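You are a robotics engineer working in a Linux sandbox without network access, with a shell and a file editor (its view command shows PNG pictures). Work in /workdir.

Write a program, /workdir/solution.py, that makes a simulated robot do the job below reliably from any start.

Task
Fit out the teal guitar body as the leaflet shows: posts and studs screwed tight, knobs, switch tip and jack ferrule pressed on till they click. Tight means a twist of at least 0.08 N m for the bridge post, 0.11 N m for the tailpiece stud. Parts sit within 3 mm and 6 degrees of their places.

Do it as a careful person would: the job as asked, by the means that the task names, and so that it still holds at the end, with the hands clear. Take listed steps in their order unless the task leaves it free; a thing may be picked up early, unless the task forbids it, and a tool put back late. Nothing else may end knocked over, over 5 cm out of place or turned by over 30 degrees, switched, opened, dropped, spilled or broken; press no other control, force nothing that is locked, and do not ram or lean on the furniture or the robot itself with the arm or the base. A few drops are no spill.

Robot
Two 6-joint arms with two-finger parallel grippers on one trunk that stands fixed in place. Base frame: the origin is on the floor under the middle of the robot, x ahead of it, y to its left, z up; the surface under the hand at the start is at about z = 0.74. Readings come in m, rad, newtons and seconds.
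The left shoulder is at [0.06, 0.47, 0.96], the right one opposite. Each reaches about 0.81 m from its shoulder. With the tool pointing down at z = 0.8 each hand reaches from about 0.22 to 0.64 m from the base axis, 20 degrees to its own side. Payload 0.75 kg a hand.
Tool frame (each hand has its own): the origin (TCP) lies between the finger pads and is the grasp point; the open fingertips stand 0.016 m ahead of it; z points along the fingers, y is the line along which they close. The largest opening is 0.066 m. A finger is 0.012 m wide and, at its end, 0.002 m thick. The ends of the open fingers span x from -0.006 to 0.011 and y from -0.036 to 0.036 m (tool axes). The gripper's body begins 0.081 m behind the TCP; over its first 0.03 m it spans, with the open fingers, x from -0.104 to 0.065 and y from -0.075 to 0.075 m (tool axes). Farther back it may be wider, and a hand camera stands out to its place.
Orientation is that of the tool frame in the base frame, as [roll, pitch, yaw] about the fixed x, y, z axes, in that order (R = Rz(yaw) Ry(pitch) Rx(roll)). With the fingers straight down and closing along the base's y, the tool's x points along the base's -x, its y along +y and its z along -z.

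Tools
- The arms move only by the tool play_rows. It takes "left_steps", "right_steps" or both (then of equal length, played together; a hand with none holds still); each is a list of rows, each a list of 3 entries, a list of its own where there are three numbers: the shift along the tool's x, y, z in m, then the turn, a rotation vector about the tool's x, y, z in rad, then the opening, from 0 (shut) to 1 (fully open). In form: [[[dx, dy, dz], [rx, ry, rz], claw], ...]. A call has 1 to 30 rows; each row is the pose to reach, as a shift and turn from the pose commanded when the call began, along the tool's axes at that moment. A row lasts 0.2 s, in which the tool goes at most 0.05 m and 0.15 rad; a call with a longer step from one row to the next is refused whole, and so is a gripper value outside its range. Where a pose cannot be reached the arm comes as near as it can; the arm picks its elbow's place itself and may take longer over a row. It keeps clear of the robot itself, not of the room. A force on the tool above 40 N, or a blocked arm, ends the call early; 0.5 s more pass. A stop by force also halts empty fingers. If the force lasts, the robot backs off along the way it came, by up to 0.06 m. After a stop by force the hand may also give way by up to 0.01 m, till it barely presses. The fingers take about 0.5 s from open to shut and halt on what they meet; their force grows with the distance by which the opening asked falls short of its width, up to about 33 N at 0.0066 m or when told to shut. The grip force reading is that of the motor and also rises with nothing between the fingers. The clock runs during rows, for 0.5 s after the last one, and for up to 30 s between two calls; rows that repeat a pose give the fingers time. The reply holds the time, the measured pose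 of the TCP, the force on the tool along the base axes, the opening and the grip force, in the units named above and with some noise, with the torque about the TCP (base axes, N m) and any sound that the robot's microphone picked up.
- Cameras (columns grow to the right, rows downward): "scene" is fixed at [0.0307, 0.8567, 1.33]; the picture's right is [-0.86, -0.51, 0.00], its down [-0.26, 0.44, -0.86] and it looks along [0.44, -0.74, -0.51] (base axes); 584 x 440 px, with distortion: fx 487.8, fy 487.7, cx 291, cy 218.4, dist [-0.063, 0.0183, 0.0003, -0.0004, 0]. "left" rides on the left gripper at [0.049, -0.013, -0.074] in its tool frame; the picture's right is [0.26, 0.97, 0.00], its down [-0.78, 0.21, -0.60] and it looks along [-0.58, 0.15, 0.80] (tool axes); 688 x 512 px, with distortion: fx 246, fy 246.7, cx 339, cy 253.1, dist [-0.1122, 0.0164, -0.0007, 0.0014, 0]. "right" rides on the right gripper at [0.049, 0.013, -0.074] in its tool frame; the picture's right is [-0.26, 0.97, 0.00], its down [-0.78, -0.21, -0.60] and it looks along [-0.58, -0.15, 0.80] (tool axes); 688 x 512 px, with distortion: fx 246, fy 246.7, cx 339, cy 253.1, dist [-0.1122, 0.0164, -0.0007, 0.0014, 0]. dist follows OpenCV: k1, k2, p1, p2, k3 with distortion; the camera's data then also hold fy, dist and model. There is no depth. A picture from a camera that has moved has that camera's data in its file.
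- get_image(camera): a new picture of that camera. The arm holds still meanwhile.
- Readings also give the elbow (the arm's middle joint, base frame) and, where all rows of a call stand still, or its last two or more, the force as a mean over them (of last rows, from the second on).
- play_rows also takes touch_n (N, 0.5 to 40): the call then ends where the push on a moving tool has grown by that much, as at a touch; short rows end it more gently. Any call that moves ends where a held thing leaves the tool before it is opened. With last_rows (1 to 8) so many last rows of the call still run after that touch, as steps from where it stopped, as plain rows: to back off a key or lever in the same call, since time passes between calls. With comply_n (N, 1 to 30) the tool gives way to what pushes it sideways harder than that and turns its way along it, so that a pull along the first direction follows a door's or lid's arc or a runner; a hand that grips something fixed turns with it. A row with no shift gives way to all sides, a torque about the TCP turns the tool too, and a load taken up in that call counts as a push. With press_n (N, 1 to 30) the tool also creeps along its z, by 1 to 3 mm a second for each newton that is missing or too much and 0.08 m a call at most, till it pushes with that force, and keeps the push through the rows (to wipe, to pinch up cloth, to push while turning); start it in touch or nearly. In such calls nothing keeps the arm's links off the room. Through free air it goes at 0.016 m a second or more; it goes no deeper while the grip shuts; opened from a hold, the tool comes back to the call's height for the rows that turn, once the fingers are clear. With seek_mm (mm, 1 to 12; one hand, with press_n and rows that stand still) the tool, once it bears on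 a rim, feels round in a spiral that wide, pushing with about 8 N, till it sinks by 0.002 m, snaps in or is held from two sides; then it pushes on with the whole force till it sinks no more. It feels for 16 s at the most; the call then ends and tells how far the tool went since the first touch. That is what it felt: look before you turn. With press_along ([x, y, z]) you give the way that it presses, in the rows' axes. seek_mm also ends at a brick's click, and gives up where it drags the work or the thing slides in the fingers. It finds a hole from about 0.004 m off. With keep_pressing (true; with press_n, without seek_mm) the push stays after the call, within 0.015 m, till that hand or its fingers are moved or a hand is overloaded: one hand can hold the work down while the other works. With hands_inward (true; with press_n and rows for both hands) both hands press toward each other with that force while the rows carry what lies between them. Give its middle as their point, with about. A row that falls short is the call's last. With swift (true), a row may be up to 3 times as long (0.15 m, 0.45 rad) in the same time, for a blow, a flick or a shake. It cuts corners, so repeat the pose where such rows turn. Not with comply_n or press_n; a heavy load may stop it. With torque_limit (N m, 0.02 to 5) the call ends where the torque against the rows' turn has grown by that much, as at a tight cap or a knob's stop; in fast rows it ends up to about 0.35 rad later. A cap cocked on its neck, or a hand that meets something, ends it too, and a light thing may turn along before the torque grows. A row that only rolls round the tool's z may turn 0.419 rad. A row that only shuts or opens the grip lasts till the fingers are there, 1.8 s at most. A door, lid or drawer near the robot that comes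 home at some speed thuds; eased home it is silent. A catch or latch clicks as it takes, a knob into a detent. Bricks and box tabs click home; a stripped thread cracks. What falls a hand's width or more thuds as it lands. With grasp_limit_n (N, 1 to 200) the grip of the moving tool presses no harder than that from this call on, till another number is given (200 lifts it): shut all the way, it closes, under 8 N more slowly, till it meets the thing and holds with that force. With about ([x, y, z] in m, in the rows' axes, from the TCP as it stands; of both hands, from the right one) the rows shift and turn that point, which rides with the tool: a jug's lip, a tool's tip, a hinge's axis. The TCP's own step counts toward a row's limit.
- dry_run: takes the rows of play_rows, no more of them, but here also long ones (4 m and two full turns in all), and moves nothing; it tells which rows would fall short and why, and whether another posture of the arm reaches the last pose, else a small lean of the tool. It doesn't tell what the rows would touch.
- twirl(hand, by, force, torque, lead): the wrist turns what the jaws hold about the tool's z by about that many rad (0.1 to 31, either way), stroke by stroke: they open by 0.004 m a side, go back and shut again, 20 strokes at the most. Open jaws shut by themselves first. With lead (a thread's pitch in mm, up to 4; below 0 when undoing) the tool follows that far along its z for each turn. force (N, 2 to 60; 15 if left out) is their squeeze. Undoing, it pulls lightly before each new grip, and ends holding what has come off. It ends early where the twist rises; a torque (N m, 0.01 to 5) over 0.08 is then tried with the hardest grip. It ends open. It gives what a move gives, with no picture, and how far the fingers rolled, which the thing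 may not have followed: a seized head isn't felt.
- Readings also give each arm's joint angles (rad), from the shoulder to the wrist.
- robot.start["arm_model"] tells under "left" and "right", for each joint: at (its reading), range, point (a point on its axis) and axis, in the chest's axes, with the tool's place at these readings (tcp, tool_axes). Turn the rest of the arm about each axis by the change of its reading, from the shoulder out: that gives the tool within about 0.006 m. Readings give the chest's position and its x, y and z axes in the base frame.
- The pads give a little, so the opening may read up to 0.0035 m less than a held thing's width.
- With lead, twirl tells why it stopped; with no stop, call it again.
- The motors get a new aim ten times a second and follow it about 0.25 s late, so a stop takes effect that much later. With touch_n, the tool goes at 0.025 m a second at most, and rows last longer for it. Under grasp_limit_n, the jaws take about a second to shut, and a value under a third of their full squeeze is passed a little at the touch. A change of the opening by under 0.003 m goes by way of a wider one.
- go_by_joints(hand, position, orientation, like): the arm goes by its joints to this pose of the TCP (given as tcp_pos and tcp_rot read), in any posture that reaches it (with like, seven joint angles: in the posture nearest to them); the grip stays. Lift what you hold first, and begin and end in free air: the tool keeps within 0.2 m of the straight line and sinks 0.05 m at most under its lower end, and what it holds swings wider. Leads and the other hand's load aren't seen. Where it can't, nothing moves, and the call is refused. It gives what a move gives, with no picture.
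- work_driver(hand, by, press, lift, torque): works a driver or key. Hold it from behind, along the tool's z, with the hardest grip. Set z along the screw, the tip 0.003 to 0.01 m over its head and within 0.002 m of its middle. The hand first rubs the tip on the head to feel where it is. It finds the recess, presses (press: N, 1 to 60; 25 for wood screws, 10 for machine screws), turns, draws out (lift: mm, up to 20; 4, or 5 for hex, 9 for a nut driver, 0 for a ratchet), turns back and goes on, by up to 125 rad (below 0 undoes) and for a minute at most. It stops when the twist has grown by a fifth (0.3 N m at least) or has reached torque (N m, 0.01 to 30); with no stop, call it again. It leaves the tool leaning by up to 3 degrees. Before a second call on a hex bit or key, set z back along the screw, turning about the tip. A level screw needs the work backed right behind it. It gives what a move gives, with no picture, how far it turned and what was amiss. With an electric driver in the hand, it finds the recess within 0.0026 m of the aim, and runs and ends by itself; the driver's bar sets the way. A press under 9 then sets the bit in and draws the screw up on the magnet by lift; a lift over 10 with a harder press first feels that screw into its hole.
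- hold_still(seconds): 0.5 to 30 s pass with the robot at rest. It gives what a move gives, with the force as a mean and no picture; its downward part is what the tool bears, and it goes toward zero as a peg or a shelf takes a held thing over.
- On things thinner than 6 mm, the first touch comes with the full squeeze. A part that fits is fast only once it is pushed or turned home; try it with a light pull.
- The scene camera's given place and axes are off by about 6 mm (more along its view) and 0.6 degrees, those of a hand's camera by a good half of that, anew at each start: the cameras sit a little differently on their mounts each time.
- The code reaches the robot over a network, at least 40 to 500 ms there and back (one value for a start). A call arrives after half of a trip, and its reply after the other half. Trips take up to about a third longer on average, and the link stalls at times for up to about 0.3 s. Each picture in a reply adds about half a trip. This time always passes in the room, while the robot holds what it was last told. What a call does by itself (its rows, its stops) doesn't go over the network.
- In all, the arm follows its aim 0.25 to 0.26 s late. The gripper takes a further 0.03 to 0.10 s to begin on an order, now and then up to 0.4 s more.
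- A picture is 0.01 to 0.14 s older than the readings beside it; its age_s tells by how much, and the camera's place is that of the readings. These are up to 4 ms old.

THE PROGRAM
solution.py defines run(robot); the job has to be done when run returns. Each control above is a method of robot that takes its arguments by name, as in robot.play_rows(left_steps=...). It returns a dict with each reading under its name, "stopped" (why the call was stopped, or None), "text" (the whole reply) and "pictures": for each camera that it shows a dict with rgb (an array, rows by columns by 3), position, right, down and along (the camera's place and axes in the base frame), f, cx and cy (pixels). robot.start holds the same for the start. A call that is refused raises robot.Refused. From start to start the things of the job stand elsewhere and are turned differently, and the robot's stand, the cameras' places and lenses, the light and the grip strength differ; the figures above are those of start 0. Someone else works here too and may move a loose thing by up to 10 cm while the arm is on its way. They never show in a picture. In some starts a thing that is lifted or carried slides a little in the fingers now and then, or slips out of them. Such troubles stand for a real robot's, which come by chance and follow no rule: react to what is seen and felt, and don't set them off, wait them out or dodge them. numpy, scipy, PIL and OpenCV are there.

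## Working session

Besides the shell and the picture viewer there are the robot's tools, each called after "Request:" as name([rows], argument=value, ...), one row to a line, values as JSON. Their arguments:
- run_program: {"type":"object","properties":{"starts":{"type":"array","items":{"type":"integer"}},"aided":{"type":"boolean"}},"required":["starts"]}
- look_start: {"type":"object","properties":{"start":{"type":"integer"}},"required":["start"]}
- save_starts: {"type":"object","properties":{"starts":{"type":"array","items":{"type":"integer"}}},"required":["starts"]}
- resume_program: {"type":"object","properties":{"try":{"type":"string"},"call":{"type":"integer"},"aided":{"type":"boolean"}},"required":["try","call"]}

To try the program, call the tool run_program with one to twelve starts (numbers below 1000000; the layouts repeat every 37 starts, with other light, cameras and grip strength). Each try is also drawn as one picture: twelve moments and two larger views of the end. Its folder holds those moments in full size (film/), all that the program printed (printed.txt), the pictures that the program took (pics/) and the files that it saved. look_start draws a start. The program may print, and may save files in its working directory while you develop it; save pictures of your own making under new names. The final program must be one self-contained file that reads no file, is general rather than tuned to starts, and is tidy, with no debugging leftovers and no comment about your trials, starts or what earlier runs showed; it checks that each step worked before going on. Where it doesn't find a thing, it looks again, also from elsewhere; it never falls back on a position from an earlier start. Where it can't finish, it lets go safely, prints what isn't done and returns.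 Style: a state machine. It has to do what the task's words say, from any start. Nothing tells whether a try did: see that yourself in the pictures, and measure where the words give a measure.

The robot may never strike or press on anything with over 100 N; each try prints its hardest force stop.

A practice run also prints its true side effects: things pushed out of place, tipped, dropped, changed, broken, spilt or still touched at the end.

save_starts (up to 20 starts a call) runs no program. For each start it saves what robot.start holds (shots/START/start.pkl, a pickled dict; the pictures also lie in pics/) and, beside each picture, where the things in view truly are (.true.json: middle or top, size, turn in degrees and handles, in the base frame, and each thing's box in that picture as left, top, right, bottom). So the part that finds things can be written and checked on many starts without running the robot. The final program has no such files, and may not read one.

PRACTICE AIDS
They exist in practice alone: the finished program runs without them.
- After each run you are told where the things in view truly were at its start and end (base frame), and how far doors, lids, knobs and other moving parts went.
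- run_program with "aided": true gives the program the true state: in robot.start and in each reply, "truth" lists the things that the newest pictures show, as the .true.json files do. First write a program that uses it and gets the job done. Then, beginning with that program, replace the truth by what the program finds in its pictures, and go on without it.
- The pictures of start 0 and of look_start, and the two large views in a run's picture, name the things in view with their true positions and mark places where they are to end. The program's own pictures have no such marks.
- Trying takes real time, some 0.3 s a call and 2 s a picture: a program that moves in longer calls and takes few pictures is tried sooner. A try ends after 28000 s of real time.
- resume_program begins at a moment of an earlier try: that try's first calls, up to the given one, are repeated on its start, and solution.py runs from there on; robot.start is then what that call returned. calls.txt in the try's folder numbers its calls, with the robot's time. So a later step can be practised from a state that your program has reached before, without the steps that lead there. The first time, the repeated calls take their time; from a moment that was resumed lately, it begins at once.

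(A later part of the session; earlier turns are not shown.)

```bash
cd /workdir/dev; wc -l src/*.py; cat src/a_kin.py src/b_vis.py
```

```text
  151 src/a_kin.py
  297 src/b_vis.py
  184 src/c_body.py
  277 src/d_parts.py
  227 src/e_arm.py
  120 src/f_bench.py
  131 src/g_plan.py
  359 src/h_job.py
 1746 total
"""Fits out the guitar body in the order of its leaflet.

Everything is placed by sight: wire-frame models of the fingers, the body and the parts are fitted
to the edges in the hand cameras' pictures. The body doubles as the calibration target of the arms.
Poses are 4 x 4 matrices in metres; the models' own measures are given in millimetres.
"""
from copy import copy
from dataclasses import dataclass, field
from enum import Enum, auto
from functools import cached_property
from itertools import product

import cv2
import numpy as np
from scipy.fft import fft2, ifft2
from scipy.interpolate import CubicSpline
from scipy.ndimage import gaussian_filter1d, maximum_filter1d
from scipy.spatial.transform import Rotation

MM = 1e-3
UP = np.array([0.0, 0.0, 1.0])
norm = np.linalg.norm


# ---------------------------------------------------------------- poses

def rot_x(angle):
    c, s = np.cos(angle), np.sin(angle)
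    return np.array([[1, 0, 0], [0, c, -s], [0, s, c]])


def rot_y(angle):
    c, s = np.cos(angle), np.sin(angle)
    return np.array([[c, 0, s], [0, 1, 0], [-s, 0, c]])


def rot_z(angle):
    c, s = np.cos(angle), np.sin(angle)
    return np.array([[c, -s, 0], [s, c, 0], [0, 0, 1]])


def rot(vector):
    return cv2.Rodrigues(np.array(vector, float))[0]


def rot_vector(matrix):
    return Rotation.from_matrix(matrix).as_rotvec()


def frame(position=(0, 0, 0), axes=np.eye(3)):
    pose = np.eye(4)
    pose[:3, :3], pose[:3, 3] = axes, position
    return pose


def inverse(pose):
    return frame(-pose[:3, :3].T @ pose[:3, 3], pose[:3, :3].T)


def apply(pose, points):
    return points @ pose[:3, :3].T + pose[:3, 3]


def spun(angle):
    return frame(axes=rot_z(angle))


def shifted(pose, shift):
    return frame(pose[:3, 3] + shift, pose[:3, :3])


def twisted(pose, twist, pivot=None):
    """The pose shifted by twist[:3] and turned by twist[3:] about the pivot, along the outer axes."""
    pivot = pose[:3, 3] if pivot is None else pivot
    turn = rot(twist[3:])
    return frame(turn @ (pose[:3, 3] - pivot) + pivot + twist[:3], turn @ pose[:3, :3])


def twist_between(first, second):
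    return np.r_[second[:3, 3] - first[:3, 3], rot_vector(second[:3, :3] @ first[:3, :3].T)]


def wrapped(angle, period=2 * np.pi):
    return (angle + period / 2) % period - period / 2


def yaw_of(pose):
    return np.arctan2(pose[1, 0], pose[0, 0])


def tilt_of(pose):
    return np.arccos(np.clip(pose[2, 2], -1, 1))


def apart(first, second):
    """The level distance between two poses."""
    return norm(first[:2, 3] - second[:2, 3])


# ---------------------------------------------------------------- kinematics

class Linkage:
    """One arm's six joints: waist, shoulder, elbow, forearm roll, wrist pitch, wrist roll."""

    TOOL = np.array([[0.0, 0, 1], [0, 1, 0], [-1, 0, 0]])
    UPPER, BEND, FORE, HAND = 0.30594, 0.1961, 0.3, 0.19973

    def __init__(self, shoulder):
        self.shoulder = np.array(shoulder, float)

    def chain(self, q):
        """The tool's pose, a point on each joint's axis, and the axes."""
        waist = rot_z(q[0])
        elbow = self.shoulder + waist @ rot_y(q[1] + self.BEND)[:, 2] * self.UPPER
        fore = waist @ rot_y(q[1] + q[2] - np.pi / 2)
        wrist = elbow + fore[:, 0] * self.FORE
        hand = fore @ rot_x(q[3]) @ rot_y(q[4])
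        tool = frame(wrist + hand[:, 0] * self.HAND, hand @ rot_x(q[5]) @ self.TOOL)
        points = np.array([self.shoulder, self.shoulder, elbow, wrist, wrist, wrist])
        return tool, points, np.array([UP, waist[:, 1], waist[:, 1], fore[:, 0], hand[:, 1], hand[:, 0]])

    def tool(self, q):
        return self.chain(q)[0]

    def jacobian(self, q):
        tool, points, axes = self.chain(q)
        return np.r_[np.cross(axes, tool[:3, 3] - points).T, axes.T]

    def wrist(self, pose):
        """The way from the shoulder to the wrist."""
        return pose[..., :3, 3] - pose[..., :3, 2] * self.HAND - self.shoulder

    def stretch(self, pose):
        return norm(self.wrist(pose), axis=-1)

    def joints(self, pose):
        """The joint angles for a pose or an array of poses."""
        wrist, stretch = self.wrist(pose), self.stretch(pose)
        upper, fore, span = self.UPPER, self.FORE, np.clip(stretch, 0.02, self.UPPER + self.FORE - 1e-5)
        waist = np.arctan2(wrist[..., 1], wrist[..., 0])
        shoulder = (np.arccos(wrist[..., 2] / stretch) - self.BEND
                    - np.arccos((upper ** 2 + span ** 2 - fore ** 2) / (2 * upper * span)))
        elbow = np.pi + self.BEND - np.arccos((upper ** 2 + fore ** 2 - span ** 2) / (2 * upper * fore))
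        dip = shoulder + elbow - np.pi / 2
        ahead = np.stack([np.cos(waist) * np.cos(dip), np.sin(waist) * np.cos(dip), -np.sin(dip)], -1)
        across = np.stack([-np.sin(waist), np.cos(waist), 0 * waist], -1)
        m = np.stack([ahead, across, np.cross(ahead, across)], -2) @ pose[..., :3, :3] @ self.TOOL.T
        return np.stack([waist, shoulder, elbow, np.arctan2(m[..., 1, 0], -m[..., 2, 0]),
                         np.arccos(np.clip(m[..., 0, 0], -1, 1)), np.arctan2(m[..., 0, 1], m[..., 0, 2])], -1)


# ---------------------------------------------------------------- pictures and edges

# A picture's channels are brightness, red against green, and yellow against blue. An edge may name
# the change of colour that is met on crossing it to its left (into a counter-clockwise loop).
CHANNELS = np.array([[1 / 3, 1 / 3, 1 / 3], [1, -1, 0], [0.5, 0.5, -1]], np.float32)
ANY, DARKER, BRIGHTER = np.zeros(3), np.array([-1.0, 0, 0]), np.array([1.0, 0, 0])
TEALER = np.array([-0.3, -0.8, -0.52])


class Shot:
    """A picture with its lens, the place of its camera and the pixels that the fingers leave free."""

    def __init__(self, picture):
        self.rgb = np.ascontiguousarray(picture["rgb"], np.uint8)
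        self.image = self.rgb.astype(np.float32) @ CHANNELS.T
        self.focal = np.array([picture["f"], picture.get("fy", picture["f"])], float)
        self.centre = np.array([picture["cx"], picture["cy"]], float)
        self.lens = np.array(picture.get("dist", np.zeros(5)), float)
        self.free = np.pad(np.ones(np.subtract(self.rgb.shape[:2], 6), np.uint8), 3)
        self.camera = np.eye(4)

    def without(self, clouds, border=3):
        """A copy in which the pixels behind some convex clouds of points count as hidden."""
        shot = copy(self)
        shot.free = self.free.copy()
        for points in clouds:
            hull = cv2.convexHull(np.clip(self.project(points), -3000, 3000).round().astype(np.int32))
            cv2.fillConvexPoly(shot.free, hull, 0)
            cv2.polylines(shot.free, [hull], True, 0, 2 * border)
        return shot

    def pixels(self, local):
        """Projects points that are given in the camera's frame."""
        depth = np.maximum(local[..., 2], MM)
        x, y = local[..., 0] / depth, local[..., 1] / depth
        r = np.minimum(x * x + y * y, 6)
        k1, k2, p1, p2, k3 = self.lens
        gain = 1 + r * (k1 + r * (k2 + r * k3))
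        u, v = np.clip(x, -3, 3), np.clip(y, -3, 3)
        return np.stack([x * gain + 2 * p1 * u * v + p2 * (r + 2 * u * u),
                         y * gain + p1 * (r + 2 * v * v) + 2 * p2 * u * v], -1) * self.focal + self.centre

    def project(self, points):
        return self.pixels((points - self.camera[:3, 3]) @ self.camera[:3, :3])

    def rays(self, pixels):
        matrix = np.array([[self.focal[0], 0, self.centre[0]], [0, self.focal[1], self.centre[1]], [0, 0, 1]])
        flat = cv2.undistortPointsIter(np.array(pixels, float).reshape(-1, 1, 2), matrix, self.lens,
                                       None, None, (3, 30, 1e-6)).reshape(-1, 2)
        return np.c_[flat, np.ones(len(flat))] @ self.camera[:3, :3].T

    def on_level(self, pixels, height):
        rays = self.rays(pixels)
        return self.camera[:3, 3] + rays * ((height - self.camera[2, 3]) / np.minimum(rays[:, 2:], -1e-3))

    def shows(self, pixels):
        return sample(self.free, pixels, cv2.INTER_NEAREST) > 0

    def contour(self, points, tangents):
        """Pixels of edge points, their unit normals, and the length in pixels that each stands for."""
        pixels = self.project(points)
        along = (self.project(points + 0.1 * tangents) - pixels) * 10
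        length = norm(along, axis=-1) + 1e-9
        return pixels, np.stack([along[..., 1], -along[..., 0]], -1) / length[..., None], length

    def find_edges(self, pixels, normals, changes, reach):
        """For each pixel the offset along its normal to the likeliest edge, and that edge's strength."""
        offsets = np.arange(-reach - 2, reach + 2.01, 0.5)
        across = pixels[:, None] + normals[:, None] * offsets[:, None]
        along = np.c_[-normals[:, 1], normals[:, 0]][:, None]
        profile = sum(sample(self.image, across + k * along, cv2.INTER_CUBIC) for k in (-1, 0, 1)) / 3
        slope = 2 * gaussian_filter1d(profile, 1.2, axis=1, order=1)
        signed = np.maximum((slope * changes[:, None]).sum(2), 0)
        strength = np.where(changes.any(1)[:, None], signed, norm(slope, axis=2))
        before, here, after = strength[:, :-2], strength[:, 1:-1], strength[:, 2:]
        offsets = offsets[1:-1]
        nearness = np.exp(-0.8 * (offsets / reach) ** 2) * (abs(offsets) <= reach)
        score = np.sqrt(here) * (here >= before) * (here > after) * nearness
        best = np.arange(len(pixels)), score.argmax(1)
        a, b, c = before[best], here[best], after[best]
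        fraction = np.clip(0.5 * (a - c) / (a - 2 * b + c - 1e-6), -0.5, 0.5)
        return offsets[best[1]] + 0.5 * fraction, b * (score[best] > 0)


def sample(image, pixels, method=cv2.INTER_LINEAR):
    """The image's values at an array of pixel positions."""
    flat = np.clip(pixels.reshape(-1, 2), -9, 2000).astype(np.float32)
    padded = np.pad(flat, ((0, 256 - len(flat) % 256), (0, 0))).reshape(-1, 256, 2)
    values = cv2.remap(image, padded, None, method, borderMode=cv2.BORDER_REPLICATE)
    return values.reshape(-1, *image.shape[2:])[:len(flat)].reshape(*pixels.shape[:-1], *image.shape[2:])


class Shape:
    """A rigid thing as edges and upright solids.

    A row of the edge table holds a point, its tangent (as long as the spacing), a colour change and a weight.
    """

    RAY_STEPS = np.array([0.8, 1.6, 2.6, 4, 5.5, 7, 9, 11, 13.5, 16, 19, 23, 28, 34, 42]) * MM

    def __init__(self, spacing=1.5):
        self.spacing, self.lowest = spacing, -np.inf
        self.table = np.zeros((0, 10))
        self.cones, self.boxes = [], []
        self.corners = np.zeros((0, 3))

    @staticmethod
    def rows(points, tangents, weight, change=ANY):
        count = len(points)
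        return np.c_[points * MM, np.broadcast_to(tangents * MM, (count, 3)),
                     np.tile(change, (count, 1)), np.full(count, float(weight))][:count * (weight > 0)]

    def line_rows(self, start, end, weight, change=ANY):
        start, end = np.array(start, float), np.array(end, float)
        count = max(2, round(norm(end - start) / self.spacing))
        shares = (np.arange(count)[:, None] + 0.8) / (count + 0.6)
        return self.rows(start + shares * (end - start), (end - start) / count, weight, change)

    def line(self, start, end, weight=1.0, change=ANY):
        self.table = np.r_[self.table, self.line_rows(start, end, weight, change)]
        return self

    def loop(self, corners, z, weight=1.0, change=ANY):
        for start, end in zip(corners, np.roll(corners, -1, 0)):
            self.line((*start, z), (*end, z), weight, change)
        return self

    def circle(self, radius, z, at=(0, 0), weight=1.0, change=ANY):
        count = max(12, round(2 * np.pi * radius / min(self.spacing, 2)))
        angles = np.arange(count) * 2 * np.pi / count
        ring = radius * np.c_[np.cos(angles), np.sin(angles), 0 * angles]
        tangents = np.cross(UP, ring) * 2 * np.pi / count
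        self.table = np.r_[self.table, self.rows(ring + (*at, z), tangents, weight, change)]
        self.corners = np.r_[self.corners, (ring + (*at, z)) * MM]
        return self

    def cone(self, radii, heights, at=(0, 0), weights=(1, 1, 1)):
        """The weights are those of the lower rim, the sides and the upper rim."""
        radii = np.broadcast_to(radii, 2)
        self.cones.append((*at, *radii, *heights, weights[1]))
        return self.circle(radii[0], heights[0], at, weights[0]).circle(radii[1], heights[1], at, weights[2])

    def box(self, size, heights, at=(0, 0), weights=(1, 1, 1)):
        corners = rectangle(size, at)
        self.boxes.append((*at, size[0] / 2, size[1] / 2, *heights))
        for corner in corners:
            self.line((*corner, heights[0]), (*corner, heights[1]), weights[1])
            self.corners = np.r_[self.corners, np.array([(*corner, z) for z in heights]) * MM]
        return self.loop(corners, heights[0], weights[0]).loop(corners, heights[1], weights[2])

    def above(self, z):
        """A copy without the edges below a height."""
        shape = copy(self)
        shape.lowest = z * MM
        return shape

    def solids(self, pose):
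        """The corners of each convex piece."""
        ring = np.array([(np.cos(angle), np.sin(angle), 0) for angle in np.arange(12) * np.pi / 6])
        for cx, cy, r0, r1, z0, z1, _ in self.cones:
            yield apply(pose, np.r_[r0 * ring + (cx, cy, z0), r1 * ring + (cx, cy, z1)] * MM)
        for cx, cy, hx, hy, z0, z1 in self.boxes:
            yield apply(pose, np.array(list(product((cx - hx, cx + hx), (cy - hy, cy + hy), (z0, z1)))) * MM)

    def holds(self, points, margin=-0.15):
        """Whether points lie in the solid, grown by a margin in mm."""
        x, y, z = np.moveaxis(points / MM, -1, 0)
        inside = np.zeros(x.shape, bool)
        for cx, cy, r0, r1, z0, z1, _ in self.cones:
            radius = r0 + (r1 - r0) * (z - z0) / (z1 - z0) + margin
            inside |= (z > z0 - margin) & (z < z1 + margin) & (np.hypot(x - cx, y - cy) < radius)
        for cx, cy, hx, hy, z0, z1 in self.boxes:
            inside |= ((z > z0 - margin) & (z < z1 + margin)
                       & (abs(x - cx) < hx + margin) & (abs(y - cy) < hy + margin))
        return inside

    def hides(self, points, eye, margin=-0.15):
        towards = (eye - points) / norm(eye - points, axis=1, keepdims=True)
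        return self.holds(points[:, None] + towards[:, None] * self.RAY_STEPS[:, None], margin).any(1)

    def outlines(self, eye):
        """The sides of the cones as they appear from the eye."""
        rows = []
        for cx, cy, r0, r1, z0, z1, weight in self.cones:
            ex, ey, ez = eye / MM - (cx, cy, z0)
            cosine = (r0 + (r1 - r0) * ez / (z1 - z0)) / (np.hypot(ex, ey) + 1e-6)
            for side in (-1, 1) if abs(cosine) < 1 and weight else ():
                angle = np.arctan2(ey, ex) + side * np.arccos(cosine)
                c, s = np.cos(angle), np.sin(angle)
                rows.append(self.line_rows((cx + r0 * c, cy + r0 * s, z0), (cx + r1 * c, cy + r1 * s, z1), weight))
        return rows

    def edges(self, eye):
        table = np.concatenate([self.table] + self.outlines(eye))
        return table[~self.hides(table[:, :3], eye) & (table[:, 2] > self.lowest)]


def rectangle(size, at=(0, 0)):
    return np.array([[1, 1], [-1, 1], [-1, -1], [1, -1]]) * np.divide(size, 2) + at


@dataclass
class Fit:
    pose: np.ndarray
    support: float = 0.0        # the share of the model's visible edges that the picture confirms
    length: float = 0.0         # the length of those visible edges in pixels
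    information: np.ndarray = field(default_factory=lambda: np.zeros((6, 6)))


def visible_edges(shot, shape, pose):
    """Points, pixels, normals, colour changes and weights of the edges that the shot should show."""
    table = shape.edges(apply(inverse(pose), shot.camera[:3, 3]))
    points = apply(pose, table[:, :3])
    pixels, normals, length = shot.contour(points, table[:, 3:6] @ pose[:3, :3].T)
    keep = shot.shows(pixels)
    weights = table[:, 9] * np.minimum(length, 6) / 4
    return points[keep], pixels[keep], normals[keep], table[keep, 6:9], weights[keep]


def fit_shape(shots, shape, pose, prior, reaches=(5, 3, 2, 1.5), pivot=None):
    """Moves the shape onto the edges in the shots. The prior is the information about its first pose."""
    pivot = pose[:3, 3] if pivot is None else pivot
    twist, result = np.zeros(6), Fit(pose)
    for reach in reaches:
        now, rows = twisted(pose, twist, pivot), []
        for shot in shots:
            points, pixels, normals, changes, weights = visible_edges(shot, shape, now)
            if weights.sum() > 0.5:
                offsets, strength = shot.find_edges(pixels, normals, changes, reach)
                moved = shot.project(points[:, None] + np.eye(3) * 1e-5) - pixels[:, None]
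                slope = (moved * normals[:, None]).sum(2) / 1e-5
                rows.append(np.c_[slope, np.cross(points - pivot - twist[:3], slope), offsets, weights, strength])
        if not rows:
            return Fit(pose)
        rows = np.concatenate(rows)
        slopes, offsets, weights = rows[:, :6], rows[:, 6], rows[:, 7]
        clear = rows[:, 8] ** 3 / (rows[:, 8] ** 3 + 5 ** 3)
        step, spread = np.zeros(6), 0.3 * reach
        for width in (4 * spread, 2 * spread, spread, spread):
            trust = weights * clear / (1 + ((offsets - slopes @ step) / width) ** 2) ** 1.5
            information = (slopes.T * trust) @ slopes / spread ** 2
            step = np.linalg.solve(information + prior, (slopes.T * trust) @ offsets / spread ** 2 - prior @ twist)
        twist = twist + step
        confirmed = clear * np.exp(-((offsets - slopes @ step) / 0.9) ** 2)
        result = Fit(twisted(pose, twist, pivot), confirmed @ weights / weights.sum(), 4 * weights.sum(), information)
    return result


def search_shape(shots, shape, pose, prior, enough, tries=12, pivot=None):
    """Fits from the given pose and, until the support is enough, from others that the prior allows."""
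    best, dice = Fit(pose), np.random.default_rng(0)
    scatter = dice.multivariate_normal(np.zeros(6), np.linalg.inv(prior), tries)
    for twist in np.r_[np.zeros((1, 6)), scatter]:
        fit = fit_shape(shots, shape, twisted(pose, twist, pivot), prior, (6, 4, 2.5, 1.5, 1.5), pivot)
        if fit.support > best.support + 0.02:
            best = fit
        if best.support > enough:
            break
    return best


def looseness(shifts_mm, turns_deg, axes=np.eye(3)):
    """The information matrix of a pose that is uncertain by so much along and about the axes."""
    both = np.kron(np.eye(2), axes)
    spread = np.r_[np.broadcast_to(shifts_mm, 3) * MM, np.radians(np.broadcast_to(turns_deg, 3))]
    return both @ np.diag(1 / np.maximum(spread, 1e-6) ** 2) @ both.T


# ---------------------------------------------------------------- the fingers

FINGERTIP, FINGER_OFFSET, FULL_GAP = 16 * MM, 3.6 * MM, 66 * MM
# Convex pieces of the finger on the +y side, in mm from its pad's tip line.
FINGER_PIECES = [np.array(piece, float) for piece in (
    [(4.9, -0.2, 16), (-4.9, -0.2, 16), (4.9, 1.9, 16), (-4.9, 1.9, 16), (-29.5, 6.7, -52), (-28, 7, -57),
     (18.5, 4.3, -38), (15.6, 26, -38), (-20, 26, -52)],
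    [(x, y, z) for y in (4.5, 25.5) for x, z in ((18.5, -37.5), (22.8, -41), (24.3, -46), (23, -52), (18, -57))],
    [(x, y, z) for x in (-17, 18.5) for y in (6.5, 26) for z in (-55, -72)])]


def finger_shape(gap):
    shape, pad = Shape(spacing=2.5), np.array([FINGER_OFFSET, gap / 2, 0]) / MM
    for start, end in (((4.87, -0.17, 16), (-4.87, -0.17, 16)), ((-4.87, -0.17, 16), (-23.2, 4.96, -34.4)),
                       ((11.6, 17.1, -18.2), (4.87, 1.9, 16))):
        shape.line(pad + start, pad + end, change=DARKER)
        shape.line((pad + end) * (1, -1, 1), (pad + start) * (1, -1, 1), change=DARKER)
    return shape


def without_hand(shot, tool, gap):
    shares = np.linspace(0, 1, 9)[:, None, None, None]
    pieces = [apply(tool, (piece * MM + (FINGER_OFFSET, gap / 2, 0)) * (1, side, 1))
              for side in (1, -1) for piece in FINGER_PIECES]
    shot = shot.without([(shares * piece[:, None] + (1 - shares) * piece).reshape(-1, 3) for piece in pieces], 2)
    shot.free[int(0.88 * len(shot.free)):] = 0
    return shot
```

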